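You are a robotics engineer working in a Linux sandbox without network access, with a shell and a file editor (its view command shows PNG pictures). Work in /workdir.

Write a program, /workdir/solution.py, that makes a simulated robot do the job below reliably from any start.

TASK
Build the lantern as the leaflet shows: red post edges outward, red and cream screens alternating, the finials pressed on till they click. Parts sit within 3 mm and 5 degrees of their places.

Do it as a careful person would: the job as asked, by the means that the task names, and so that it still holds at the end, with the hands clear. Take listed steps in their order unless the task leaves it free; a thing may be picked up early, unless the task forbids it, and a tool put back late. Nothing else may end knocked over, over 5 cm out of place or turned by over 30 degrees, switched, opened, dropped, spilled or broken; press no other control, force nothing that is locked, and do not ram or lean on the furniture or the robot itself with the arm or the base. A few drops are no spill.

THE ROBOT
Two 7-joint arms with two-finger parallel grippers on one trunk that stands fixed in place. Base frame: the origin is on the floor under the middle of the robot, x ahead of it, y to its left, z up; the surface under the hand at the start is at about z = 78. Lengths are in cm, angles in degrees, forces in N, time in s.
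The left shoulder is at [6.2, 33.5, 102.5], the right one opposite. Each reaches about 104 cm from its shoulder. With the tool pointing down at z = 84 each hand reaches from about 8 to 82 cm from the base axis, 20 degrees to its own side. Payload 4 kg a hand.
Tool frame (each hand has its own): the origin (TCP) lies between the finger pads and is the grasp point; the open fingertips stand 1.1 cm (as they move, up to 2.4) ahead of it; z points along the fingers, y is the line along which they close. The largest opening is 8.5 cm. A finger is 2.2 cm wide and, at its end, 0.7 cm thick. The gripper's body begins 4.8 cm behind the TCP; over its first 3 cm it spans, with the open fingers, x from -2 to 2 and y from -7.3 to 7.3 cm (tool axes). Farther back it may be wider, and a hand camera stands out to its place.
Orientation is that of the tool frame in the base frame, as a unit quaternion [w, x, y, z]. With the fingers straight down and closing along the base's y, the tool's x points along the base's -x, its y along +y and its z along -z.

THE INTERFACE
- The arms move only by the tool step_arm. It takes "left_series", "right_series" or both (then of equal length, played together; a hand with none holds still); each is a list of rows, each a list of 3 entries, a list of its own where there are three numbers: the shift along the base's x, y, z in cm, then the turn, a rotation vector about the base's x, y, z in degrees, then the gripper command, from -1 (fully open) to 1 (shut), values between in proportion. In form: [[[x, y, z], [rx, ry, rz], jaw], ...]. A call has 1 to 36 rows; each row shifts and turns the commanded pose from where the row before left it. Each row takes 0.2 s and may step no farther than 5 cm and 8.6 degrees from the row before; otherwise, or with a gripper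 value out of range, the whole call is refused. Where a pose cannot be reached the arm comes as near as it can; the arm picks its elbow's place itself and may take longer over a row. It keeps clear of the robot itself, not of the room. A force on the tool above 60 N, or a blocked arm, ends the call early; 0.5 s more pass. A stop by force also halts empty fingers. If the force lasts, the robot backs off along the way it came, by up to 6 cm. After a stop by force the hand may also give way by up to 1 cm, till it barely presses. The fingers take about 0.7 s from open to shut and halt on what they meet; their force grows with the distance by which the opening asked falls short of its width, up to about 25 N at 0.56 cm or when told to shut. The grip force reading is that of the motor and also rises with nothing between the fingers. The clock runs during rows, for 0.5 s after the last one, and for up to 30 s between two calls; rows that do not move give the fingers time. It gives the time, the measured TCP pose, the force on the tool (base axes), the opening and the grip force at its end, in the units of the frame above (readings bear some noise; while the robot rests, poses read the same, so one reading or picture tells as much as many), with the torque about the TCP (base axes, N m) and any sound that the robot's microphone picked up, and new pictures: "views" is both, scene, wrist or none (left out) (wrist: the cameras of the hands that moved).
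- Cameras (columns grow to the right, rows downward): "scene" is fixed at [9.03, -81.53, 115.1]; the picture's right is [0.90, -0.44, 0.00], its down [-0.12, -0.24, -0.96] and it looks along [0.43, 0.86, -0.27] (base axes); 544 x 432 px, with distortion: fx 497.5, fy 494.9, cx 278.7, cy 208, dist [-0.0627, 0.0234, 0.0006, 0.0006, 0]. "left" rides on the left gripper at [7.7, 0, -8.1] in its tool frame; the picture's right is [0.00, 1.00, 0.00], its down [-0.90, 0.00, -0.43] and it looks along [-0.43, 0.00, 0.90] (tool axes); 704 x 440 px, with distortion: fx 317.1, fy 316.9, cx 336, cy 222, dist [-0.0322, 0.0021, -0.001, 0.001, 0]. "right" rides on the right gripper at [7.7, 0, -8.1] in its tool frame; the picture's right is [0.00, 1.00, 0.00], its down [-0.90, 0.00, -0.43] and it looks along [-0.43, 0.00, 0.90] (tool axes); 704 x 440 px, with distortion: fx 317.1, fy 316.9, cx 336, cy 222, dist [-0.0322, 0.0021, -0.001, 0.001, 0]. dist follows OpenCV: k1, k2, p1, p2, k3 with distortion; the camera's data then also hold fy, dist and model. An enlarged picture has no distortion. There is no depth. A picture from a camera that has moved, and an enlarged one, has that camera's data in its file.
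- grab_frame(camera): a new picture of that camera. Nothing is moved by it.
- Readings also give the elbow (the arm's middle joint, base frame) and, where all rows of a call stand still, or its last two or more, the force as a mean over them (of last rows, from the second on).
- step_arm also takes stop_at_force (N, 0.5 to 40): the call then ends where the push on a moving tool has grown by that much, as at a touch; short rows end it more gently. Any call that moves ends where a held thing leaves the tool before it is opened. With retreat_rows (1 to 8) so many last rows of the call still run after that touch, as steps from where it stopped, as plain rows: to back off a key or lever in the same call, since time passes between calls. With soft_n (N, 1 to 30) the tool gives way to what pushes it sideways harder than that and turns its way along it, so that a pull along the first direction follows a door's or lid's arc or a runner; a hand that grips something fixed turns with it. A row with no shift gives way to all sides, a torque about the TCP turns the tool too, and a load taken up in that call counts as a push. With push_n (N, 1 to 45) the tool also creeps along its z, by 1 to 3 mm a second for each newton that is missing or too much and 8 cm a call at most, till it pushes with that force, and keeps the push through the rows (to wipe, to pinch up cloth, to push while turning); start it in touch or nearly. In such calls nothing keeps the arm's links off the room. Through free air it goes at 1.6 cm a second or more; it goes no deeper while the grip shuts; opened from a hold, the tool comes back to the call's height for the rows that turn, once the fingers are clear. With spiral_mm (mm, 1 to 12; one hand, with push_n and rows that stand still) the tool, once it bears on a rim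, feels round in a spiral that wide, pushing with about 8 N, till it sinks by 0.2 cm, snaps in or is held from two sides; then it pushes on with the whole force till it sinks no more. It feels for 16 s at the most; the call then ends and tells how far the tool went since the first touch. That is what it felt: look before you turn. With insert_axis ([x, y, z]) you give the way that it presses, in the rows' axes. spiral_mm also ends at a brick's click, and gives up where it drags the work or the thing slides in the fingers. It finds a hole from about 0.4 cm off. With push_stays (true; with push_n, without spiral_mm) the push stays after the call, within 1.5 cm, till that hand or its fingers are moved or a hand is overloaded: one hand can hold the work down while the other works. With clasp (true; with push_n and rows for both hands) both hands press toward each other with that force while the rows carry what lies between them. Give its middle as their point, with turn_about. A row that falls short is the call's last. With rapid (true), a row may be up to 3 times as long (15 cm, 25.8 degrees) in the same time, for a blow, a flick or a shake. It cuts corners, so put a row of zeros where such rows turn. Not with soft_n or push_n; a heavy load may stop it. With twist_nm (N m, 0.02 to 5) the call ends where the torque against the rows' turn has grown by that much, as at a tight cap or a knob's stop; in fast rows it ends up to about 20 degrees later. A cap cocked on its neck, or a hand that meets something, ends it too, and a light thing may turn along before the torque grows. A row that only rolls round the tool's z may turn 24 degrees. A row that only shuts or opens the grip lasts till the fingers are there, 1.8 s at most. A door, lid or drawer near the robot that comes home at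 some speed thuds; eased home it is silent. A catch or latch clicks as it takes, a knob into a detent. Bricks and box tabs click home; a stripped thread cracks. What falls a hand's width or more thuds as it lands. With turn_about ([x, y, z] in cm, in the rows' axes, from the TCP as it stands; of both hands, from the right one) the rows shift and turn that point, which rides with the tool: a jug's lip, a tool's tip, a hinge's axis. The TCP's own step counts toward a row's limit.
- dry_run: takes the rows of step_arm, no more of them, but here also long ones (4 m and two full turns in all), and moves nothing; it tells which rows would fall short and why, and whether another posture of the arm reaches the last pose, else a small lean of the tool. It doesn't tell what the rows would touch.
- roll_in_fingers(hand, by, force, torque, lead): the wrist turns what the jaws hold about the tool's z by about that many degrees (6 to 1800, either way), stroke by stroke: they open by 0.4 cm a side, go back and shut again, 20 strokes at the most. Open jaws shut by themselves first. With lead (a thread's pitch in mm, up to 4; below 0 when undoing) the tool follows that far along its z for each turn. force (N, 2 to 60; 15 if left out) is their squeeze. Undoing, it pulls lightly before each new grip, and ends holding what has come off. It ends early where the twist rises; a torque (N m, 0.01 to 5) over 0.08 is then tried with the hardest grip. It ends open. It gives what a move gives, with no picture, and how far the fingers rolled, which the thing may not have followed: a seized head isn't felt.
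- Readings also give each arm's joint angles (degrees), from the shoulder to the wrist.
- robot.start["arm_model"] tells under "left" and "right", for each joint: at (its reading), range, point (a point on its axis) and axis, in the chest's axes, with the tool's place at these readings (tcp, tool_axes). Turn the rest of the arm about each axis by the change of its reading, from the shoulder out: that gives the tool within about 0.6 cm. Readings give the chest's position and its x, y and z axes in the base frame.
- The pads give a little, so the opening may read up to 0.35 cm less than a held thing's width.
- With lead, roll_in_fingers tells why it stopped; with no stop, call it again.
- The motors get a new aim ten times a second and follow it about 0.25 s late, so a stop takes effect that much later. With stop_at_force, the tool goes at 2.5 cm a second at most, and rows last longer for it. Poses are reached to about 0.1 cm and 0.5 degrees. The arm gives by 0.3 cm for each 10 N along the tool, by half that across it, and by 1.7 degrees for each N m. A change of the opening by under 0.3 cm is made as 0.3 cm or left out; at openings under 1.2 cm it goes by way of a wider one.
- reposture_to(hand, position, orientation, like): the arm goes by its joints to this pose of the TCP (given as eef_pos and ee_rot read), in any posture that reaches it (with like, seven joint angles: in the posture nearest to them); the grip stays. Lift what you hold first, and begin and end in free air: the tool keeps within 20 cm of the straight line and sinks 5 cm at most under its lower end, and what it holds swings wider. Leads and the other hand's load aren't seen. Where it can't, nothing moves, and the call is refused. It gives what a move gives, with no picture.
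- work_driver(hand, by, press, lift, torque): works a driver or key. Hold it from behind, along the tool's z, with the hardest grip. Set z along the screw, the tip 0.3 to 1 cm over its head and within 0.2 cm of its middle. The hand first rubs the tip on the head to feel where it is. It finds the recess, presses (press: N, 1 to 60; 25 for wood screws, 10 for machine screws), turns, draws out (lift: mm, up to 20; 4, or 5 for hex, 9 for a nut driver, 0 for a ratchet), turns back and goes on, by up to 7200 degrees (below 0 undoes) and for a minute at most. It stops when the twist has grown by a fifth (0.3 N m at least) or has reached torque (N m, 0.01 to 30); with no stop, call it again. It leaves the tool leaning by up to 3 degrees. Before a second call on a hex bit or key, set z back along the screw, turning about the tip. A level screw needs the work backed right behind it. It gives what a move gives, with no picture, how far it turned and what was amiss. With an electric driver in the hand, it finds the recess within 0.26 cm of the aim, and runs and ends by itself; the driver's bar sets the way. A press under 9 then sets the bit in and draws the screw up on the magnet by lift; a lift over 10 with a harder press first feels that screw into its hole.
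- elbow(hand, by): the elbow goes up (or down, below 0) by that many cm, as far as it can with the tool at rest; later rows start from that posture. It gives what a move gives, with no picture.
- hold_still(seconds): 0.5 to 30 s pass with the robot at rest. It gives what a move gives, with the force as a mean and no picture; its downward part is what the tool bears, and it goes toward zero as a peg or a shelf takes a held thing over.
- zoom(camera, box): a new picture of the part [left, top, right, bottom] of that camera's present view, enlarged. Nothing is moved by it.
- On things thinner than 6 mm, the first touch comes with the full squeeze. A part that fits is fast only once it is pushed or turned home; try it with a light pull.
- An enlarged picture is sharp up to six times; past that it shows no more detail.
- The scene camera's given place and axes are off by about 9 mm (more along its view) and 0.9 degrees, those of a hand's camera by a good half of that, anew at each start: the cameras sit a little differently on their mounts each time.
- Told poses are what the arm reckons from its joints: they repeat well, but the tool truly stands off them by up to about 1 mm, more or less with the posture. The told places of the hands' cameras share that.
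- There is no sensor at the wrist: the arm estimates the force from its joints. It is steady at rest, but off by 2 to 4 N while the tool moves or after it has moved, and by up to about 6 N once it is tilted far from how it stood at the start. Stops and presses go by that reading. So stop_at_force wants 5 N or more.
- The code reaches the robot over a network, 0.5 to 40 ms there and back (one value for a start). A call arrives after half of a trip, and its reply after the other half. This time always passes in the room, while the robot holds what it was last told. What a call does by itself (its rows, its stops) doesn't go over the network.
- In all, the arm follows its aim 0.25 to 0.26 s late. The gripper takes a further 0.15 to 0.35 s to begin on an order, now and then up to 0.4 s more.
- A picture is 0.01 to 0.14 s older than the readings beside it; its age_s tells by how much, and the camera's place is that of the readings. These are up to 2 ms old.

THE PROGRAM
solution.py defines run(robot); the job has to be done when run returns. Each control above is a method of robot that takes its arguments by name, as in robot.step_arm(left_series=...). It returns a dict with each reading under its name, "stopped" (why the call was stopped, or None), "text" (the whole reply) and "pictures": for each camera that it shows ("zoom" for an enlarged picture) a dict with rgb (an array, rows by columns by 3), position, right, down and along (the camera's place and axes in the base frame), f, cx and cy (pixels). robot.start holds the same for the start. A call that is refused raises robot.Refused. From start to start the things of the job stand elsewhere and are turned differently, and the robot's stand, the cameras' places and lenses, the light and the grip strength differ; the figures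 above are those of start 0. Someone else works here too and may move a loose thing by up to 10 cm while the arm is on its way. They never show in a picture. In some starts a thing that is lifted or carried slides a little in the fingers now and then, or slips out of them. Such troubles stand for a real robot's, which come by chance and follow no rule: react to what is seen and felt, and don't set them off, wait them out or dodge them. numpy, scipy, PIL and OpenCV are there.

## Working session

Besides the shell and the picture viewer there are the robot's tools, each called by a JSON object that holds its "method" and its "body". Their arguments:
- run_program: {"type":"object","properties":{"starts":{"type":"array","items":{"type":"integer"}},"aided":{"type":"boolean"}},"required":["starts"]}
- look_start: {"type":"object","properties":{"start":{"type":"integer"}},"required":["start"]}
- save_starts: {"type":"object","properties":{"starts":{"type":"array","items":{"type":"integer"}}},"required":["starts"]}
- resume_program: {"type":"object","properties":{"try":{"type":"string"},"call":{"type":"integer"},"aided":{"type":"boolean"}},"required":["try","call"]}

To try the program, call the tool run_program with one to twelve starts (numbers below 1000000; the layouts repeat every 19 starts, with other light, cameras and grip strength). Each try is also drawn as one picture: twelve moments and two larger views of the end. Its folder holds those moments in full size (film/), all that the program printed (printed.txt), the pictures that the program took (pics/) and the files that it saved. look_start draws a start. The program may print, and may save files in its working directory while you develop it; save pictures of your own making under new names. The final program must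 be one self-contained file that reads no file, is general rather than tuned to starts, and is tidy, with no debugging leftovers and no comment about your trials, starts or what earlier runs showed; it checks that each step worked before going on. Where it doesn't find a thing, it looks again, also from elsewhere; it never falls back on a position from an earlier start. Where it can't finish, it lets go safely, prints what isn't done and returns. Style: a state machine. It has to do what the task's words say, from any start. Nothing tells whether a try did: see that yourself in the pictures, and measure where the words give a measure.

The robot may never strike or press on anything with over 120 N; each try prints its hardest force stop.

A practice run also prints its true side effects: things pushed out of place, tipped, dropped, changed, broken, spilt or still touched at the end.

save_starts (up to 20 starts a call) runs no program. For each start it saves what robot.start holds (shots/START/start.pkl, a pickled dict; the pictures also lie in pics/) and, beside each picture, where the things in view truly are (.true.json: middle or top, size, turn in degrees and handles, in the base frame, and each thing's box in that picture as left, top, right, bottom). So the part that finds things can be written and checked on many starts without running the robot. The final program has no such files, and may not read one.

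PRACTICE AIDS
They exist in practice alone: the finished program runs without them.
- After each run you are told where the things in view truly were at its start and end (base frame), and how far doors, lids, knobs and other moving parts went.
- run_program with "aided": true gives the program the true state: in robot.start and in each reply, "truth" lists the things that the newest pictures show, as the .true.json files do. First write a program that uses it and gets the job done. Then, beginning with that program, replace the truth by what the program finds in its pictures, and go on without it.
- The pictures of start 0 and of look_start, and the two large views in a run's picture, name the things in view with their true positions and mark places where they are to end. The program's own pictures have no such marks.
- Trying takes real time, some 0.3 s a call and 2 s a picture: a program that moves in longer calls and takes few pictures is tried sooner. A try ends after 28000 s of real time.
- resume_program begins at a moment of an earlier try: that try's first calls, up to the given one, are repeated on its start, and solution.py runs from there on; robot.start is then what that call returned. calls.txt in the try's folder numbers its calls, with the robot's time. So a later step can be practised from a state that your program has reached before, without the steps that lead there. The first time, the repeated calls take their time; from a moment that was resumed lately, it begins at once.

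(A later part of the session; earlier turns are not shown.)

```bash
cd /workdir; python3 dev/replay.py 010_start0 72 73 "(0,2)"; sed -n '/== SHIFT/,/== CARRY/p' runs/010_start1/log.txt | head -40 | cut -c1-220
```

```text
== SHIFT #56 t76 real94 candle@0 
  #58 t84 step l 36  [38.74, 37.77, 107.46] F [0.8, 2.4, -2.5] o 3.96 
  #59 t86 step l 7  [38.87, 41.2, 110.53] F [-0.4, 1.1, -1.6] o 3.96 
  #61 t89 step r 12  [51.86, -8.27, 90.11] F [-0.8, 0.6, -0.3] o 0.0 
  #62 grab_frame
      refit_base [0.26] (False, 'BASE [51.92 -8.35 80.7 ] az-2 ln0.0 ERR[-0.58 -0.15  0.05] tyaw178.0 ttilt0')
  #64 t90 step r 6  [51.76, -9.96, 102.35] F [-1.1, 1.1, -3.0] o 0.0 
  #65 grab_frame
      spot_base [0.94] (True, 'BASE [52.61 -8.07 80.7 ] az-2 ln0.0 ERR[0.11 0.13 0.05] tyaw178.0 ttilt0')
      refit_base [0.95] (True, 'BASE [52.63 -8.03 80.7 ] az-2 ln0.0 ERR[0.13 0.17 0.05] tyaw178.0 ttilt0')
!! SETBACK the base had to be found again
== RECOVER #65 t90 real110 candle@0 
== SHIFT #65 t90 real110 candle@0 
  #67 t93 step r 6  [52.6, -8.07, 90.08] F [-1.1, -0.1, -1.1] o 0.0 
  #68 grab_frame
      refit_base [0.9] (True, 'BASE [52.6  -8.05 80.7 ] az-2 ln0.0 ERR[0.1  0.15 0.05] tyaw178.0 ttilt0')
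  #69 t94 step r 4  [52.58, -8.0, 84.11] F [0.5, -0.3, -0.2] o 0.0 
  #70 t96 step r 7 {'stop_at_force': 8.0} [52.6, -7.97, 83.1] F [-1.2, -0.7, 1.2] o 0.0 ["stopped in row 5 (right hand): the force on the tool changed by as much as was asked; the commanded pose now lies on the row's lin
  #71 t97 step r 5  [52.61, -7.94, 93.09] F [0.9, -0.1, -1.6] o 0.0 
  #72 grab_frame
      spot_base [0.85] (True, 'BASE [58.88 -9.92 80.7 ] az-3 ln0.0 ERR[-0.02  0.08  0.05] tyaw177.0 ttilt0')
      refit_base [0.85] (True, 'BASE [58.95 -9.89 80.7 ] az-3 ln0.0 ERR[0.05 0.11 0.05] tyaw177.0 ttilt0')
== SHIFT #72 t97 real119 candle@0 
  #74 t99 step r 5  [58.97, -9.96, 90.06] F [-0.7, 1.4, -1.4] o 0.0 
  #75 grab_frame
      refit_base [0.87] (True, 'BASE [58.99 -9.94 80.7 ] az-3 ln0.0 ERR[0.09 0.06 0.05] tyaw177.0 ttilt0')
  #76 t101 step r 4  [58.98, -9.88, 84.2] F [-0.1, -1.6, 0.2] o 0.0 
  #77 t103 step r 7 {'stop_at_force': 8.0} [58.98, -10.01, 81.92] F [-0.3, 0.5, -0.2] o 0.0 
  #78 t110 step r 22 {'stop_at_force': 30} [50.45, -2.81, 82.53] F [4.7, -6.6, 4.4] o 0.0 
  #79 t110 step r 2  [50.47, -2.83, 82.53] F [-0.4, -1.2, 5.0] o 0.0 
  #80 t112 step r 5  [50.5, -2.89, 92.13] F [0.1, -0.8, -0.4] o 0.0 
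  #81 grab_frame
      spot_base [0.94] (True, 'BASE [51.78 -3.26 80.7 ] az-5 ln0.0 ERR[0.08 0.14 0.05] tyaw175.0 ttilt0')
      refit_base [0.95] (True, 'BASE [51.79 -3.24 80.7 ] az-5 ln0.0 ERR[0.09 0.16 0.05] tyaw175.0 ttilt0')
== CARRY #81 t112 real139 candle@0 Traceback (most recent call last):
  File "/workdir/dev/replay.py", line 48, in <module>
    job,out=replay(sys.argv[1],int(sys.argv[2]),int(sys.argv[3])); ims=[];labels=[]
            ~~~~~~^^^^^^^^^^^^^^^^^^^^^^^^^^^^^^^^^^^^^^^^^^^^^^^
  File "/workdir/dev/replay.py", line 43, in replay
    try: job.run()
         ~~~~~~~^^
  File "/workdir/src/h_job.py", line 45, in run
    state = getattr(self, state.name.lower())()
  File "z_debug", line 82, in g
  File "/workdir/src/h_job.py", line 316, in align
    views.append(arm.zoom((arm.held.pose.p + bench.seated(seat).pose @ [0, 0, kind.entry]) / 2, kind.close_up))
                 ~~~~~~~~^^^^^^^^^^^^^^^^^^^^^^^^^^^^^^^^^^^^^^^^^^^^^^^^^^^^^^^^^^^^^^^^^^^^^^^^^^^^^^^^^^^^^
  File "/workdir/src/d_arm.py", line 307, in zoom
    return self.view_of(self.rig.call("zoom", camera=self.side, box=box)["pictures"]["zoom"])
                        ~~~~~~~~~~~~~^^^^^^^^^^^^^^^^^^^^^^^^^^^^^^^^^^^
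  File "z_debug", line 25, in _rcall
    if isinstance(r,str): raise s.Refused(r)
    ^^^^^^^^^^^^^^^^^^^
  File "/workdir/src/d_arm.py", line 21, in call
    reply = getattr(self.robot, name)(**arguments)
  File "/workdir/dev/replay.py", line 26, in f
    r=dict(r); r['pictures']={k:dict(v,rgb=np.array(Image.open('/workdir/runs/%s/pics/%03d_%s.png'%(s.d,n,k)).convert('RGB'))) for k,v in r['pictures'].items()}
                                                    ~~~~~~~~~~^^^^^^^^^^^^^^^^^^^^^^^^^^^^^^^^^^^^^^^^^^^^^^^
    fp = builtins.open(filename, "rb")
FileNotFoundError: [Errno 2] No such file or directory: '/workdir/runs/010_start0/pics/073_zoom.png'
```

View /tmp/a.png

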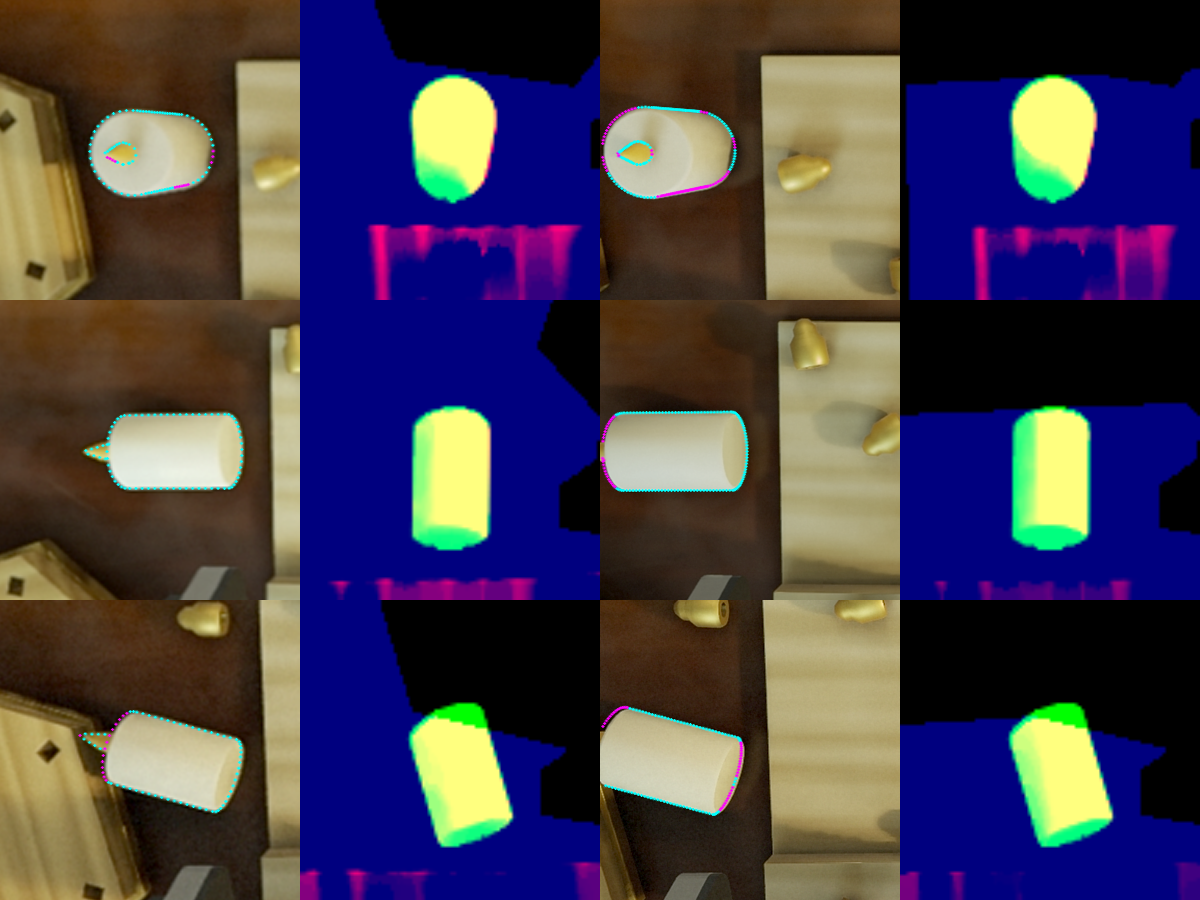

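```bash
cd /workdir; ls; wc -l src/*.py dev/*.py
```

```text
dev
pics
runs
shots
solution.py
src
start0
truth_all.txt
   310 src/a_geometry.py
   167 src/b_shapes.py
   294 src/c_vision.py
   334 src/d_arm.py
   238 src/e_parts.py
   278 src/f_bench.py
   103 src/g_plan.py
   418 src/h_job.py
    99 src/z_debug.py
    17 dev/build.py
    41 dev/e1.py
    62 dev/e2.py
    37 dev/e3.py
    22 dev/e4.py
    15 dev/e5.py
    22 dev/e6.py
    18 dev/mont.py
    54 dev/replay.py
    53 dev/vl.py
    61 dev/xlib.py
  2643 total
```

```bash
cd /workdir; cat src/a_geometry.py src/b_shapes.py
```

```text
"""Builds the six-sided lantern in the leaflet's order.

Candle, posts, red screens, cream screens, top ring, finials.  Things are found by fitting
their outlines to the pictures of the hand cameras, whose mounts are measured first.  Every
part is looked at before it is taken, in the fingers before it is set in, and again after.
Lengths are in cm, angles in degrees, forces in N.
"""
import enum
import functools
import itertools
import math

import cv2
import numpy as np
from scipy import ndimage
from scipy.spatial.transform import Rotation

# ------------------------------------------------------------------------------ geometry

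UP = np.array([0.0, 0.0, 1.0])
TOOL_DOWN = np.diag([-1.0, 1.0, -1.0])


def vec(*values):
    return np.array(values, float)


def norm(v):
    return np.linalg.norm(v, axis=-1)


def unit(v):
    return v / np.maximum(norm(v), 1e-12)[..., None]


def wrap(angle, period=360.0):
    return (angle + period / 2) % period - period / 2


def heading(angle):
    return vec(math.cos(math.radians(angle)), math.sin(math.radians(angle)), 0)


def azimuth(v):
    return math.degrees(math.atan2(v[1], v[0]))


def angle_between(a, b):
    return math.degrees(math.acos(np.clip(unit(a) @ unit(b), -1, 1)))


def turn(rotvec):
    """The matrix of a rotation vector."""
    return cv2.Rodrigues(np.radians(np.asarray(rotvec, float)))[0]


def rotvec_of(matrix):
    return np.degrees(Rotation.from_matrix(matrix).as_rotvec())


def swing(a, b):
    """The shortest rotation that takes direction a to direction b."""
    return turn(unit(np.cross(a, b)) * angle_between(a, b))


def tool_axes(yaw, tilt=0.0):
    """Fingers down, closing across the heading yaw, then tipped toward that heading."""
    return turn([0, 0, yaw]) @ turn([0, -tilt, 0]) @ TOOL_DOWN


class Pose:
    """A frame: its origin p and its axes, the columns of R."""

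    def __init__(self, p=(0, 0, 0), R=None):
        self.p = np.array(p, float)
        self.R = np.eye(3) if R is None else R

    @staticmethod
    def flat(p, yaw=0.0):
        return Pose(p, turn([0, 0, yaw]))

    @staticmethod
    def lying(p, direction):
        """A frame whose z lies level along the heading and whose x points up."""
        z = heading(direction)
        return Pose(p, np.column_stack([UP, np.cross(z, UP), z]))

    def __matmul__(self, other):
        if isinstance(other, Pose):
            return Pose(self.p + self.R @ other.p, self.R @ other.R)
        return np.asarray(other, float) @ self.R.T + self.p

    def inv(self):
        return Pose(-self.p @ self.R, self.R.T)

    def shifted(self, shift):
        return Pose(self.p + shift, self.R)

    def raised(self, height):
        return self.shifted(height * UP)

    def backed(self, distance):
        return self.shifted(-distance * self.axis)

    def spun(self, yaw):
        """Turned about its own z."""
        return Pose(self.p, self.R @ turn([0, 0, yaw]))

    def turned(self, rotation, about):
        return Pose(about + rotation @ (self.p - about), rotation @ self.R)

    def nudged(self, step, frame):
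        """Moved by three shifts and three turns in the given frame."""
        return frame @ Pose(step[:3], turn(step[3:])) @ frame.inv() @ self

    def angle_to(self, other):
        return float(norm(rotvec_of(self.R.T @ other.R)))

    @property
    def yaw(self):
        return azimuth(self.R[:, 0])

    @property
    def axis(self):
        return self.R[:, 2]

    @property
    def lean(self):
        return angle_between(self.axis, UP)


def polygon(radius, sides=6, phase=0.0):
    return np.array([radius * heading(phase + 360 * k / sides)[:2] for k in range(sides)])


CIRCLE = polygon(1.0, 48)


def rectangle(x0, x1, y0, y1):
    return np.array([[x0, y0], [x1, y0], [x1, y1], [x0, y1]], float)


def placed(corners, yaw, shift=(0, 0)):
    """A flat outline, shifted and then turned about the origin."""
    return (corners + shift) @ turn([0, 0, yaw])[:2, :2].T


class Prism:
    """A convex outline (anticlockwise) between two heights, kept as its bounding planes."""

    def __init__(self, corners, low, high):
        along = unit(np.roll(corners, -1, 0) - corners)
        sides = np.column_stack([along[:, 1], -along[:, 0], 0 * along[:, 0]])
        self.normals = np.vstack([sides, UP, -UP])
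        self.offsets = np.r_[(sides[:, :2] * corners).sum(1), high, -low]
        self.plan, self.low, self.high = corners, low, high
        self.corners = np.array([[x, y, z] for z in (low, high) for x, y in corners])

    def distance(self, points):
        """Never more than the true distance; below zero inside."""
        beyond = points @ self.normals.T - self.offsets
        side, level = beyond[..., :-2].max(-1), beyond[..., -2:].max(-1)
        return np.where((side > 0) & (level > 0), np.hypot(side, level), np.maximum(side, level))

    def hides(self, points, eye, grow):
        """Which sight lines from the points to the eye pass through it."""
        start = points @ self.normals.T - self.offsets - grow
        rate = (self.normals @ eye - self.offsets - grow) - start
        crossing = -start / np.where(np.abs(rate) < 1e-9, 1e-9, rate)
        enter = np.where(rate < 0, crossing, 0).max(1)
        leave = np.where(rate >= 0, crossing, 1).min(1)
        return np.maximum(enter, 0) < np.minimum(leave, 1)


class Shape:
    """What a thing shows (edges and turned surfaces about z) and what it fills (prisms)."""

    def __init__(self):
        self.edges, self.profiles, self.prisms = [], [], []

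    def loop(self, corners, z):
        points = np.column_stack([corners, np.full(len(corners), float(z))])
        self.edges += list(zip(points, np.roll(points, -1, 0)))
        return self

    def uprights(self, corners, low, high):
        self.edges += [(vec(x, y, low), vec(x, y, high)) for x, y in corners]
        return self

    def solid(self, corners, low, high):
        self.prisms.append(Prism(corners, low, high))
        return self

    def block(self, corners, low, high):
        self.loop(corners, low).loop(corners, high).uprights(corners, low, high)
        return self.solid(corners, low, high)

    def turned(self, profile, centre=(0, 0)):
        """An upright round surface, given as (height, radius) pairs from below."""
        self.profiles.append((np.array(profile, float), vec(*centre, 0)))
        return self

    def add(self, other, pose):
        """Joins an upright shape to it."""
        self.edges += [(pose @ a, pose @ b) for a, b in other.edges]
        self.profiles += [(profile, pose @ centre) for profile, centre in other.profiles]
        for prism in other.prisms:
            self.solid(placed(prism.plan, pose.yaw) + pose.p[:2], prism.low + pose.p[2], prism.high + pose.p[2])
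        return self

    def corners(self):
        return np.vstack([prism.corners for prism in self.prisms])

    def balls(self):
        """Points along the edges of its prisms, as balls without a radius."""
        points = []
        for prism in self.prisms:
            low, high = np.split(prism.corners, 2)
            for a, b in zip([*low, *high, *low], [*np.roll(low, 1, 0), *np.roll(high, 1, 0), *high]):
                points.append(np.linspace(a, b, 2 + int(norm(b - a) / 1.5)))
        points = np.unique(np.vstack(points).round(2), axis=0)
        return np.column_stack([points, np.zeros(len(points))])

    def outline(self, eye, step):
        """Points on its edges and contours as seen from the eye, with their directions."""
        points, tangents = [], []
        if self.edges:
            starts, ends = np.swapaxes(self.edges, 0, 1)
            counts = np.clip(np.rint(norm(ends - starts) / step), 1, 24).astype(int)
            owner = np.repeat(np.arange(len(counts)), counts)
            shares = (np.arange(len(owner)) - (np.cumsum(counts) - counts)[owner] + 0.5) / counts[owner]
            points.append(starts[owner] + shares[:, None] * (ends - starts)[owner])
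            tangents.append(unit(ends - starts)[owner])
        for profile, centre in self.profiles:
            contour = turned_contour(profile, eye - centre, step)
            points.append(contour[0] + centre)
            tangents.append(contour[1])
        return np.vstack(points), np.vstack(tangents)


def cones(profile):
    """For each stretch of a surface about z, the points of the two circles that bound it."""
    rings = [np.column_stack([radius * CIRCLE, np.full(len(CIRCLE), z)]) for z, radius in profile]
    return [np.vstack(pair) for pair in zip(rings, rings[1:])]


def turned_contour(profile, eye, step):
    """The silhouette of a surface about z: the rim of the union of its cones, as seen."""
    forward = unit(vec(0, 0, profile[:, 0].mean()) - eye)
    right = unit(np.cross(forward, vec(0.31, 0.53, 0.79)))
    screen = np.column_stack([right, np.cross(forward, right)])
    points, tangents, outside, hulls = [], [], [], []

    def flatten(world):
        return (world - eye) @ screen / ((world - eye) @ forward)[:, None] * norm(eye)

    for cone in cones(profile):
        rim = cone[cv2.convexHull(np.float32(100 * flatten(cone)), returnPoints=False)[:, 0]]
        sides, hull = np.roll(rim, -1, 0) - rim, flatten(rim)
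        outward = unit(np.roll(hull, -1, 0) - hull)[:, ::-1] * [1, -1]
        ends = np.cumsum(norm(sides))
        marks = np.arange(step / 2, ends[-1], step)
        index = np.searchsorted(ends, marks)
        tangents.append(unit(sides)[index])
        points.append((rim + sides)[index] - tangents[-1] * (ends[index] - marks)[:, None])
        outside.append(flatten(points[-1]) + 0.02 * outward[index])
        hulls.append((outward, (outward * hull).sum(1)))
    outside = np.vstack(outside)
    seen = np.all([(outside @ outward.T - offsets).max(1) > 0 for outward, offsets in hulls], axis=0)
    return np.vstack(points)[seen], np.vstack(tangents)[seen]


class Thing:
    """A shape at a pose."""

    def __init__(self, shape, pose, colour=None):
        self.shape, self.pose, self.colour = shape, pose, colour

    def at(self, pose):
        return Thing(self.shape, pose, self.colour)

    def distance(self, points):
        local = self.pose.inv() @ points
        return np.min([prism.distance(local) for prism in self.shape.prisms], axis=0)

    def hides(self, points, eye, grow):
        frame = self.pose.inv()
        local, eye = frame @ points, frame @ eye
        return np.any([prism.hides(local, eye, grow) for prism in self.shape.prisms], axis=0)

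    @property
    def corners(self):
        return self.pose @ self.shape.corners

    @property
    def middle(self):
        corners = self.shape.corners
        return self.pose @ ((corners.min(0) + corners.max(0)) / 2)

    @property
    def balls(self):
        return np.column_stack([self.pose @ self.shape.balls[:, :3], self.shape.balls[:, 3]])

    @property
    def lying(self):
        return self.pose.lean > 45


# --------------------------------------------------------------------- the kit and the hand

TABLE_Z = 78.0
BOARD = 0.8                 # thickness of the trays
RACK_TOP = 2.5              # the posts' block, over the table
BASE_HEIGHT = 2.7
WELL_DEPTH = 1.5
SOCKET_RADIUS = 8.0         # the circle of the posts
BAY_RADIUS = SOCKET_RADIUS * math.cos(math.radians(30))
POST_BODY, TENON, PIN = 12.0, 1.5, 2.0
SCREEN_WIDTH, SCREEN_THICK, SCREEN_HEIGHT = 7.0, 0.4, 11.8
RING_THICK, RING_REST = 1.0, 2.0
CANDLE_RADIUS, CANDLE_BODY, CANDLE_HEIGHT = 2.0, 5.7, 8.1
FINIAL_RADIUS, FINIAL_HEIGHT = 0.9, 2.47

RACK_PLACES = [(x, y) for x in (-3.5, 3.5) for y in (-7, 0, 7)]
PEG_PLACES = [(x, y) for x in (-17.5, -11.5) for y in (-1.5, 3.5, 8.5)]
SLOT_ROWS = (12.5, 17.0, 21.5)
SLOT_PLACES = [(x, y) for x in SLOT_ROWS for y in (-5.2, 5.2)]
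POST_BOARD = rectangle(-20.5, 6.5, -11, 11)
SCREEN_BOARD = rectangle(-9, 24, -11, 11)


def make_base():
    """Origin in the middle of its top, x toward a socket."""
    shape = Shape().loop(polygon(9.7), 0).solid(polygon(9.7), -BASE_HEIGHT, 0)
    shape.solid(polygon(10.2), -BASE_HEIGHT, -1.8).loop(polygon(2.12, 24), 0)
    for k in range(6):
        shape.loop(placed(rectangle(-0.55, 0.55, -0.45, 0.45), 60 * k, (SOCKET_RADIUS, 0)), 0)
    return shape


def make_ring():
    """Origin in the middle of its underside, x toward a hole."""
    outer, inner = polygon(9.8), polygon(5.73, 6, 30)
    shape = Shape().loop(outer, RING_THICK).loop(inner, RING_THICK)
    for k in range(6):
        shape.loop(placed(rectangle(-0.45, 0.45, -0.45, 0.45), 60 * k, (SOCKET_RADIUS, 0)), RING_THICK)
        piece = np.array([inner[5], 8.487 * heading(-30)[:2], outer[0], 8.487 * heading(30)[:2], inner[0]])
        shape.solid(placed(piece, 60 * k), 0, RING_THICK)
    return shape


def make_pin():
    """The brass pin on a post, in the post's frame."""
    top = POST_BODY + PIN
    shape = Shape().turned([(POST_BODY + 0.3, 0.345), (top - 0.25, 0.345), (top, 0.225)])
    return shape.loop(polygon(0.225, 12), top).solid(polygon(0.34, 8), POST_BODY, top - 0.2)


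def make_post():
    """Origin at its shoulder, x toward the red edge, z toward the pin."""
    half = np.array([[0.007, 1.188], [-0.283, 1.02], [0.007, 0.518],
                     [-0.452, 0.253], [-0.742, 0.755], [-0.98, 0.618]])
    section = np.vstack([[[0.693, 0]], half, [[-0.624, 0]], half[::-1] * [1, -1]])
    shape = Shape().loop(section, POST_BODY).loop(section, 0)
    shape.uprights(section[[1, 2, 5, 6, 8, 9, 12, 13]], 0, POST_BODY)
    shape.uprights([[0.79, 0], [0.575, 0.205], [0.575, -0.205]], 0.2, POST_BODY - 0.2)
    shape.solid(section[[0, 1, 6, 8, 13]], 0, POST_BODY)
    return shape.solid(rectangle(-0.5, 0.5, -0.4, 0.4), -TENON, 0).add(make_pin(), Pose())


def make_screen():
    """Origin in the middle of its foot, x square to its faces."""
    plan = rectangle(-SCREEN_THICK / 2, SCREEN_THICK / 2, -SCREEN_WIDTH / 2, SCREEN_WIDTH / 2)
    shape = Shape().block(plan, 0, SCREEN_HEIGHT)
    panel = rectangle(-SCREEN_WIDTH / 2 + 0.6, SCREEN_WIDTH / 2 - 0.6, 0.6, SCREEN_HEIGHT - 0.6)
    for x in (-SCREEN_THICK / 2, SCREEN_THICK / 2):
        corners = np.column_stack([np.full(4, x), panel])
        shape.edges += list(zip(corners, np.roll(corners, -1, 0)))
    return shape


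def make_flame():
    shape = Shape().turned([(6.2, 0.45), (6.5, 0.5), (CANDLE_HEIGHT, 0.08)])
    return shape.solid(polygon(0.42), CANDLE_BODY, 6.8).solid(polygon(0.08), 6.8, CANDLE_HEIGHT)


def make_candle():
    shape = Shape().turned([(0, CANDLE_RADIUS), (CANDLE_BODY, CANDLE_RADIUS)])
    return shape.solid(polygon(CANDLE_RADIUS, 12), 0, CANDLE_BODY).add(make_flame(), Pose())


def make_finial():
    shape = Shape().turned([(0, 0.78), (0.2, FINIAL_RADIUS), (1.33, FINIAL_RADIUS), (1.72, 0.61),
                            (2.04, 0.6), (FINIAL_HEIGHT, 0.17)])
    return shape.solid(polygon(0.88, 12), 0.1, 1.4).solid(polygon(0.58, 8), 1.4, 2.3)


def make_post_tray():
    """Origin on the table amid the posts, x away from the finials' pegs."""
    shape = Shape().loop(POST_BOARD, BOARD).solid(POST_BOARD, 0, BOARD)
    block = rectangle(-6.5, 6.5, -11, 11)
    shape.loop(block, RACK_TOP).solid(block, 0, RACK_TOP)
    for place in PEG_PLACES:
        shape.solid(polygon(0.3) + place, 0, BOARD + 0.9)
    return shape


def make_screen_tray():
    """Origin on the table under the ring's place, x toward the screens."""
    shape = Shape().loop(SCREEN_BOARD, BOARD).solid(SCREEN_BOARD, 0, BOARD)
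    for y in (-4, 4):
        shape.solid(rectangle(-8, 8, y - 0.6, y + 0.6), 0, RING_REST)
    for x in SLOT_ROWS:
        shape.solid(rectangle(x - 0.8, x + 0.8, -10, 10), 0, 2.8)
    return shape


BASE, RING, POST, SCREEN = make_base(), make_ring(), make_post(), make_screen()
CANDLE, FLAME, FINIAL, POST_PIN = make_candle(), make_flame(), make_finial(), make_pin()
POST_TRAY, SCREEN_TRAY = make_post_tray(), make_screen_tray()

HAND = Shape().solid(rectangle(-5, 10, -8, 8), -36, 3)
UNKNOWN = Shape().solid(rectangle(0, 120, -90, 90), 0, 24)      # what may stand on a table not yet seen
OPEN = 8.5


def fingertip(opening):
    """How far the fingertips stand ahead of the TCP."""
    return math.sqrt(5.715 ** 2 - (opening / 2 - 0.6) ** 2) - 3.295


@functools.lru_cache(maxsize=64)
def fingers_shape(opening):
    """The two fingers as they block the hand camera's view, in the tool frame."""
    shape, tip, inner = Shape(), fingertip(opening), opening / 2
    for sign in (1, -1):
        for half, y0, y1, z0, z1 in ((1.1, inner, inner + 0.65, tip - 3.8, tip),
                                     (0.75, inner, inner + 1.25, tip - 4.2, tip - 0.65),
                                     (1.4, inner, inner + 2.6, tip - 8, tip - 3.6),
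                                     (1.95, inner + 1.6, 7.3, -10, tip - 4.2)):
            shape.solid(rectangle(-half, half, *sorted((sign * y0, sign * y1))), z0, z1)
    return shape


@functools.lru_cache(maxsize=64)
def hand_balls(opening):
    """The hand as balls (x, y, z, radius) in the tool frame; the pads' corners are sharp."""
    tip, inner, balls = fingertip(opening), opening / 2, []
    knuckle = vec(6.0, -6.2 - 2.5 * opening / OPEN)
    for sign in (1, -1):
        balls += [(x, sign * (inner + y), tip - z, 0) for x in np.linspace(-1.1, 1.1, 7)
                  for y in (0, 0.33, 0.65) for z in (0, 0.6, 1.3, 2.4, 3.8) if z == 0 or y != 0.33]
        balls += [(x, sign * (inner + 1.25), tip - z, 0) for x in (-0.75, 0, 0.75) for z in (0.65, 1.5, 3)]
        balls += [(x, sign * y, z, 1.0) for x in (-0.9, 0.9)
                  for y, z in np.linspace(vec(inner + 1.4, tip - 4.8), knuckle, 5)]
        balls += [(0, sign * y, -6.9, 2.1) for y in (1, 3)] + [(5.2, sign * 2.6, -14.5, 2.8)]
    balls += [(0, 0, -z, 4.6) for z in (12.5, 16, 20, 24, 28, 32)]
    balls += [(x, 0, -9.8, 2.2) for x in (-3.2, 0, 3.2)] + [(7.8, 0, -9.4, 2.2), (6, 0, -11.5, 2)]
    return np.array(balls)


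def clearance(balls, poses, obstacles, enough=4.0):
    """For each pose, the least gap between the balls and the obstacles or the table."""
    centres = np.array([pose @ balls[:, :3] for pose in poses])
    radii = np.broadcast_to(balls[:, 3], centres.shape[:2])
    gaps = np.minimum(centres[..., 2] - TABLE_Z - radii, enough)
    for obstacle in obstacles:
        corners = obstacle.corners
        beyond = np.maximum(corners.min(0) - centres, centres - corners.max(0)).max(-1)
        near = beyond - radii < gaps
        if near.any():
            gaps[near] = np.minimum(gaps[near], obstacle.distance(centres[near]) - radii[near])
    return gaps.min(1)
```

```bash
cd /workdir; cat src/c_vision.py
```

```text
# -------------------------------------------------------------------------------- vision

class View:
    """A picture of a hand camera, with the hand's pose and the correction of the mount."""

    def __init__(self, picture, tool, opening, lens, mount):
        self.rgb = np.float32(picture["rgb"])
        self.smooth = cv2.GaussianBlur(self.rgb, (0, 0), 0.8)
        self.size = vec(self.rgb.shape[1], self.rgb.shape[0])
        self.focal = vec(picture["f"], picture.get("fy", picture["f"]))
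        self.centre = vec(picture["cx"], picture["cy"]) - 0.5
        self.dist = np.array(picture.get("dist", np.zeros(5)), float)
        left, _, right = np.linalg.svd(np.column_stack([picture[k] for k in ("right", "down", "along")]))
        self.told = Pose(tool @ lens, left @ right)
        self.tool = tool
        self.fingers = Thing(fingers_shape(opening), tool)
        self.remount(mount)

    def remount(self, mount):
        self.camera = self.tool @ mount @ self.tool.inv() @ self.told
        self.eye = self.camera.p

    def project(self, points):
        local = self.camera.inv() @ points
        depth = np.maximum(local[..., 2], 0.5)
        x, y = np.clip(local[..., 0] / depth, -2, 2), np.clip(local[..., 1] / depth, -2, 2)
        k1, k2, p1, p2, k3 = self.dist
        r2 = x * x + y * y
        gain = 1 + r2 * (k1 + r2 * (k2 + r2 * k3))
        bent = np.stack([x * gain + 2 * p1 * x * y + p2 * (r2 + 2 * x * x),
                         y * gain + p1 * (r2 + 2 * y * y) + 2 * p2 * x * y], -1)
        return np.where(local[..., 2:] > 0.5, bent * self.focal + self.centre, -1e4)

    def contains(self, pixels, margin=2.0):
        return np.all((pixels > margin) & (pixels < self.size - 1 - margin), axis=-1)

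    def shows(self, points, others=()):
        """Which points are in the picture and not behind the fingers or the other things."""
        seen = self.contains(self.project(points)) & ~self.fingers.hides(points, self.eye, 0.08)
        for other in others:
            seen &= ~other.hides(points, self.eye, -0.03)
        return seen

    def sample(self, pixels, image=None):
        grid = np.float32(pixels).reshape(len(pixels), -1, 2)
        image = self.smooth if image is None else image
        values = cv2.remap(image, grid, None, cv2.INTER_LINEAR, borderMode=cv2.BORDER_REPLICATE)
        return values.reshape(*pixels.shape[:-1], 3)

    def colours(self, points, others=()):
        """The colours at those of the points that it shows."""
        points = points[self.shows(points, others)]
        return self.sample(self.project(points)) if len(points) else np.zeros((0, 3))

    def scale(self, point):
        """Pixels to the cm at that point."""
        return self.focal[0] / norm(point - self.eye)


class Trace:
    """The colour steps across a thing's visible edges in one view."""

    def __init__(self, thing, view, others, reach):
        scale = view.scale(thing.middle)
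        eye = thing.pose.inv() @ view.eye
        points, tangents = thing.shape.outline(eye, max(3.0 / scale, 0.08))
        points, tangents = thing.pose @ points, tangents @ thing.pose.R.T
        seen = view.shows(points, others)
        if thing.shape is not FINIAL:
            seen &= ~thing.hides(points, view.eye, -0.03)
        points, tangents = points[seen], tangents[seen]
        self.view, self.points, self.scale = view, points, scale
        if not len(points):
            return
        pixels = view.project(points)
        along = unit(view.project(points + 0.01 * tangents) - pixels)
        self.pixels, self.normals = pixels, along[:, ::-1] * [1, -1]
        self.rates = np.stack([((view.project(points + 0.01 * e) - pixels) * self.normals).sum(1)
                               for e in np.eye(3)], 1) / 0.01
        self.half = int(np.clip(reach * scale, 4, 120))
        offsets = np.arange(-self.half - 1, self.half + 2)
        line = pixels[:, None] + offsets[:, None] * self.normals[:, None]
        colours = sum(view.sample(line + shift * along[:, None]) for shift in (-1.2, 0, 1.2)) / 3
        self.steps = norm(colours[:, 2:] - colours[:, :-2])
        contrast = self.steps / (6 + 0.04 * colours[:, 1:-1].mean(-1))
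        self.evidence = contrast ** 2 / (1 + contrast ** 2)
        self.peaks = np.zeros_like(self.steps, bool)
        self.peaks[:, 1:-1] = (self.steps[:, 1:-1] > self.steps[:, :-2]) & (self.steps[:, 1:-1] >= self.steps[:, 2:])

    def jacobian(self, frame, pivot):
        """Pixels across the edges for each cm and degree of motion in that frame."""
        lever = np.cross(self.points - pivot, self.rates)
        return np.hstack([self.rates @ frame, np.radians(lever @ frame)])

    def nearest(self, spread):
        """For each point, the offset of the likeliest edge and the trust in it."""
        offsets = np.arange(-self.half, self.half + 1)
        liking = self.peaks * self.evidence * np.exp(-0.5 * (offsets / spread) ** 2)
        best = np.clip(liking.argmax(1), 1, len(offsets) - 2)
        rows = np.arange(len(best))
        before, at, after = (self.steps[rows, best + k] for k in (-1, 0, 1))
        fine = np.clip(0.5 * (before - after) / np.minimum(before - 2 * at + after, -1e-6), -0.5, 0.5)
        return offsets[best] + fine, self.evidence[rows, best] * self.peaks[rows, best]


def traces_of(thing, views, others, reach):
    traces = [Trace(thing, view, others, reach) for view in views]
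    return [trace for trace in traces if len(trace.points) >= 6]


def agreement(thing, views, others=()):
    """The share of its visible outline along which the pictures show an edge."""
    hits = []
    for trace in traces_of(thing, views, others, 0):
        tolerance = max(1.0, 0.04 * trace.scale)
        offsets, trust = trace.nearest(tolerance)
        hits.append(trust * (np.abs(offsets) < 1.3 * tolerance))
    return float(np.concatenate(hits).mean()) if hits else 0.0


class Fit:
    """Moves a thing onto its edges in the views.

    slack is how far it may be off: three shifts and three turns in the frame, by default its own.
    """

    def __init__(self, thing, views, slack, others=(), frame=None):
        self.thing, self.views, self.others = thing, views, others
        self.slack = np.maximum(np.array(slack, float), 1e-4)
        self.start, self.frame, self.step = thing.pose, frame or thing.pose, np.zeros(6)
        radius = norm(thing.corners - self.frame.p).max()
        self.reach = self.slack[:3].max() + radius * math.radians(self.slack[3:].max())
        self.random = np.random.default_rng(0)
        self.score = 0.0

    def advance(self, step):
        self.step = self.step + step
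        self.thing = self.thing.at(self.start.nudged(self.step, self.frame))

    def jacobian(self, trace):
        return trace.jacobian(self.frame.R, self.frame @ self.step[:3])

    def search(self, share):
        """Takes the best of many poses within that share of the slack."""
        tries = self.random.normal(size=(1500, 6)) * self.slack * share
        tries[0] = 0
        merit, count = np.zeros(len(tries)), 0
        for trace in traces_of(self.thing, self.views, self.others, 2.5 * self.reach * share):
            blur = max(0.7, 0.12 * self.reach * share * trace.scale)
            ridge = ndimage.maximum_filter1d(trace.evidence * trace.peaks, int(blur) | 1, axis=1)
            ridge = ndimage.gaussian_filter1d(ridge, blur / 2 + 0.4, axis=1)
            some = np.arange(0, len(ridge), 1 + len(ridge) // 250)
            columns = np.rint(self.jacobian(trace)[some] @ tries.T).astype(int) + trace.half
            merit += ridge[some[:, None], np.clip(columns, 0, 2 * trace.half)].sum(0)
            count += len(some)
        merit = merit / max(count, 1) - 0.003 * (((self.step + tries) / self.slack) ** 2).sum(1)
        self.advance(tries[merit.argmax()])
        self.score = merit.max()
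        return self

    def polish(self):
        """Narrows the search, then settles by least squares; the score is the agreement."""
        self.search(0.45).search(0.2)
        for spread in (0.15, 0.1, 0.06, 0.04, 0.04):
            system, pull = np.diag(self.slack ** -2.0), -self.step / self.slack ** 2
            for trace in traces_of(self.thing, self.views, self.others, 3 * spread):
                offsets, weights = weighted_offsets(trace, spread)
                jacobian = self.jacobian(trace)
                system += jacobian.T @ (weights[:, None] * jacobian)
                pull += jacobian.T @ (weights * offsets)
            self.advance(np.linalg.solve(system, pull))
        self.score = agreement(self.thing, self.views, self.others)
        return self


def best_fit(fits, keep=3):
    """Of several first guesses, the thing that agrees best with the views, and its agreement."""
    hopeful = sorted((each.search(1.0) for each in fits), key=lambda each: -each.score)[:keep]
    best = max((each.polish() for each in hopeful), key=lambda each: each.score)
    return best.thing, best.score


def fit(thing, views, slack, others=(), frame=None):
    return best_fit([Fit(thing, views, slack, others, frame)])


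def weighted_offsets(trace, spread):
    """Offsets to the nearest edges, and weights that discount those beyond the spread."""
    spread = max(1.0, spread * trace.scale)
    offsets, trust = trace.nearest(spread)
    noise = max(1.0, 0.04 * trace.scale)
    return offsets, trust / (1 + (offsets / spread) ** 2) ** 2 / noise ** 2 * min(1.0, 40 / len(offsets))


def measure_mount(thing, views, others, mount):
    """Corrects the camera's mount so that views from several sides agree on one flat thing.

    The thing is first fitted in each view alone; those fits lead the joint one to the right edges.
    """
    slack = vec(2, 2, 0.01, 0.02, 0.02, 5, 0.4, 0.4, 0.4, 0.6, 0.6, 0.6)
    start, first, step = thing.pose, mount, np.zeros(12)
    lens = Pose(views[0].tool.inv() @ views[0].told.p)
    alone = {view: view.camera.inv() @ fit(thing, [view], (0.6, 0.6, 0.4, 0.5, 0.5, 1.2), others)[0].pose
             for view in views}
    for stage, spread in enumerate((1.0, 0.4, 0.2, 0.1, 0.1, 0.06, 0.04, 0.04)):
        system, pull = np.diag(slack ** -2.0), -step / slack ** 2
        for trace in traces_of(thing, views, others, 3 * spread):
            view = trace.view
            if stage < 4:
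                pixels = view.project(view.camera @ alone[view] @ thing.pose.inv() @ trace.points)
                offsets = ((pixels - trace.pixels) * trace.normals).sum(1)
                weights = 40 / len(offsets) / (1 + (offsets / (spread * trace.scale)) ** 2) ** 2
            else:
                offsets, weights = weighted_offsets(trace, spread)
            jacobian = np.hstack([trace.jacobian(thing.pose.R, thing.pose.p), -trace.jacobian(view.tool.R, view.eye)])
            system += jacobian.T @ (weights[:, None] * jacobian)
            pull += jacobian.T @ (weights * offsets)
        step = step + np.linalg.solve(system, pull)
        thing, mount = thing.at(start.nudged(step[:6], start)), first.nudged(step[6:], lens)
        for view in views:
            view.remount(mount)
    return thing, mount


def at_height(eye, points, height):
    """Where the sight lines through the points come to that height."""
    return eye + (points - eye) * (height - eye[2]) / (points[..., 2:] - eye[2])


class Plan:
    """A view redrawn from straight above, true for things at one height."""

    def __init__(self, view, height, low, high, cell, others=()):
        self.low, self.cell, self.height, self.eye = np.array(low, float), cell, height, view.eye
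        x, y = np.meshgrid(np.arange(low[0], high[0], cell), np.arange(low[1], high[1], cell))
        points = np.stack([x, y, np.full_like(x, height)], -1)
        self.points = points.reshape(-1, 3)
        self.valid = view.shows(self.points, others).reshape(x.shape)
        blur = max(0.6, 0.4 * cell * view.scale(points.mean((0, 1))))
        self.rgb = view.sample(view.project(points), cv2.GaussianBlur(view.rgb, (0, 0), blur))

    def point(self, row, column):
        return np.r_[self.low + self.cell * vec(column, row), self.height]

    def behind(self, thing):
        """The cells whose sight lines meet the thing before the table."""
        return thing.hides(at_height(self.eye, self.points, TABLE_Z), self.eye, 0.1).reshape(self.valid.shape)

    def cover(self, thing):
        """The cells that the first of a thing's round surfaces covers."""
        mask = np.zeros(self.valid.shape, np.uint8)
        for cone in cones(thing.shape.profiles[0][0]):
            cells = (at_height(self.eye, thing.pose @ cone, self.height)[:, :2] - self.low) / self.cell
            cv2.fillConvexPoly(mask, cv2.convexHull(np.int32(np.rint(16 * cells))), 255, cv2.LINE_AA, 4)
        return np.clip(np.float32(mask) / 127.5 - 1, 0, 1)

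    def overlap(self, thing, likeness, reach):
        """Slides a round thing by up to so many cells over a map of what looks like it; gives it
        where it covers that best and leaves least of it over around itself, and how well."""
        inside = self.cover(thing)
        around = cv2.dilate(inside, cv2.getStructuringElement(cv2.MORPH_ELLIPSE, (11, 11))) - inside

        def under(values, mask):
            return cv2.matchTemplate(np.pad(np.float32(values * self.valid), reach), mask, cv2.TM_CCORR)

        score = under(likeness, inside) / (np.maximum(under(1, inside), 0.7 * inside.sum()) + under(likeness, around))
        row, column = np.unravel_index(score.argmax(), score.shape)
        return thing.at(thing.pose.shifted(self.cell * vec(column - reach, row - reach, 0))), float(score.max())

    def match(self, loops, yaws):
        """The best flat pose for outlines that are light on their left, and its score."""
        light = cv2.GaussianBlur(np.log(self.rgb[..., 1] + 12), (0, 0), 0.7)
        slope = np.stack(np.gradient(light)[::-1], -1)
        slope *= (ndimage.binary_erosion(self.valid, iterations=2) / np.hypot(norm(slope), 0.07))[..., None]
        points, normals = [], []
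        for corners in loops:
            for a, b in zip(corners, np.roll(corners, -1, 0)):
                count = max(2, round(norm(b - a) / self.cell))
                points.append(a + np.outer((np.arange(count) + 0.5) / count, b - a))
                normals.append(np.tile(unit(b - a)[::-1] * [-1, 1], (count, 1)))
        points, normals = np.vstack(points), np.vstack(normals)
        half = int(norm(points).max() / self.cell) + 2
        best = (-1.0, None)
        for yaw in yaws:
            cells = np.rint(placed(points, yaw) / self.cell).astype(int) + half
            kernel = np.zeros((2 * half + 1, 2 * half + 1, 2))
            np.add.at(kernel, (cells[:, 1], cells[:, 0]), placed(normals, yaw) / len(points))
            score = sum(cv2.filter2D(np.float64(slope[..., k]), -1, kernel[..., k], borderType=cv2.BORDER_CONSTANT)
                        for k in (0, 1))
            if score.max() > best[0]:
                best = (score.max(), Pose.flat(self.point(*np.unravel_index(score.argmax(), score.shape)), yaw))
        return best[1], best[0]
```

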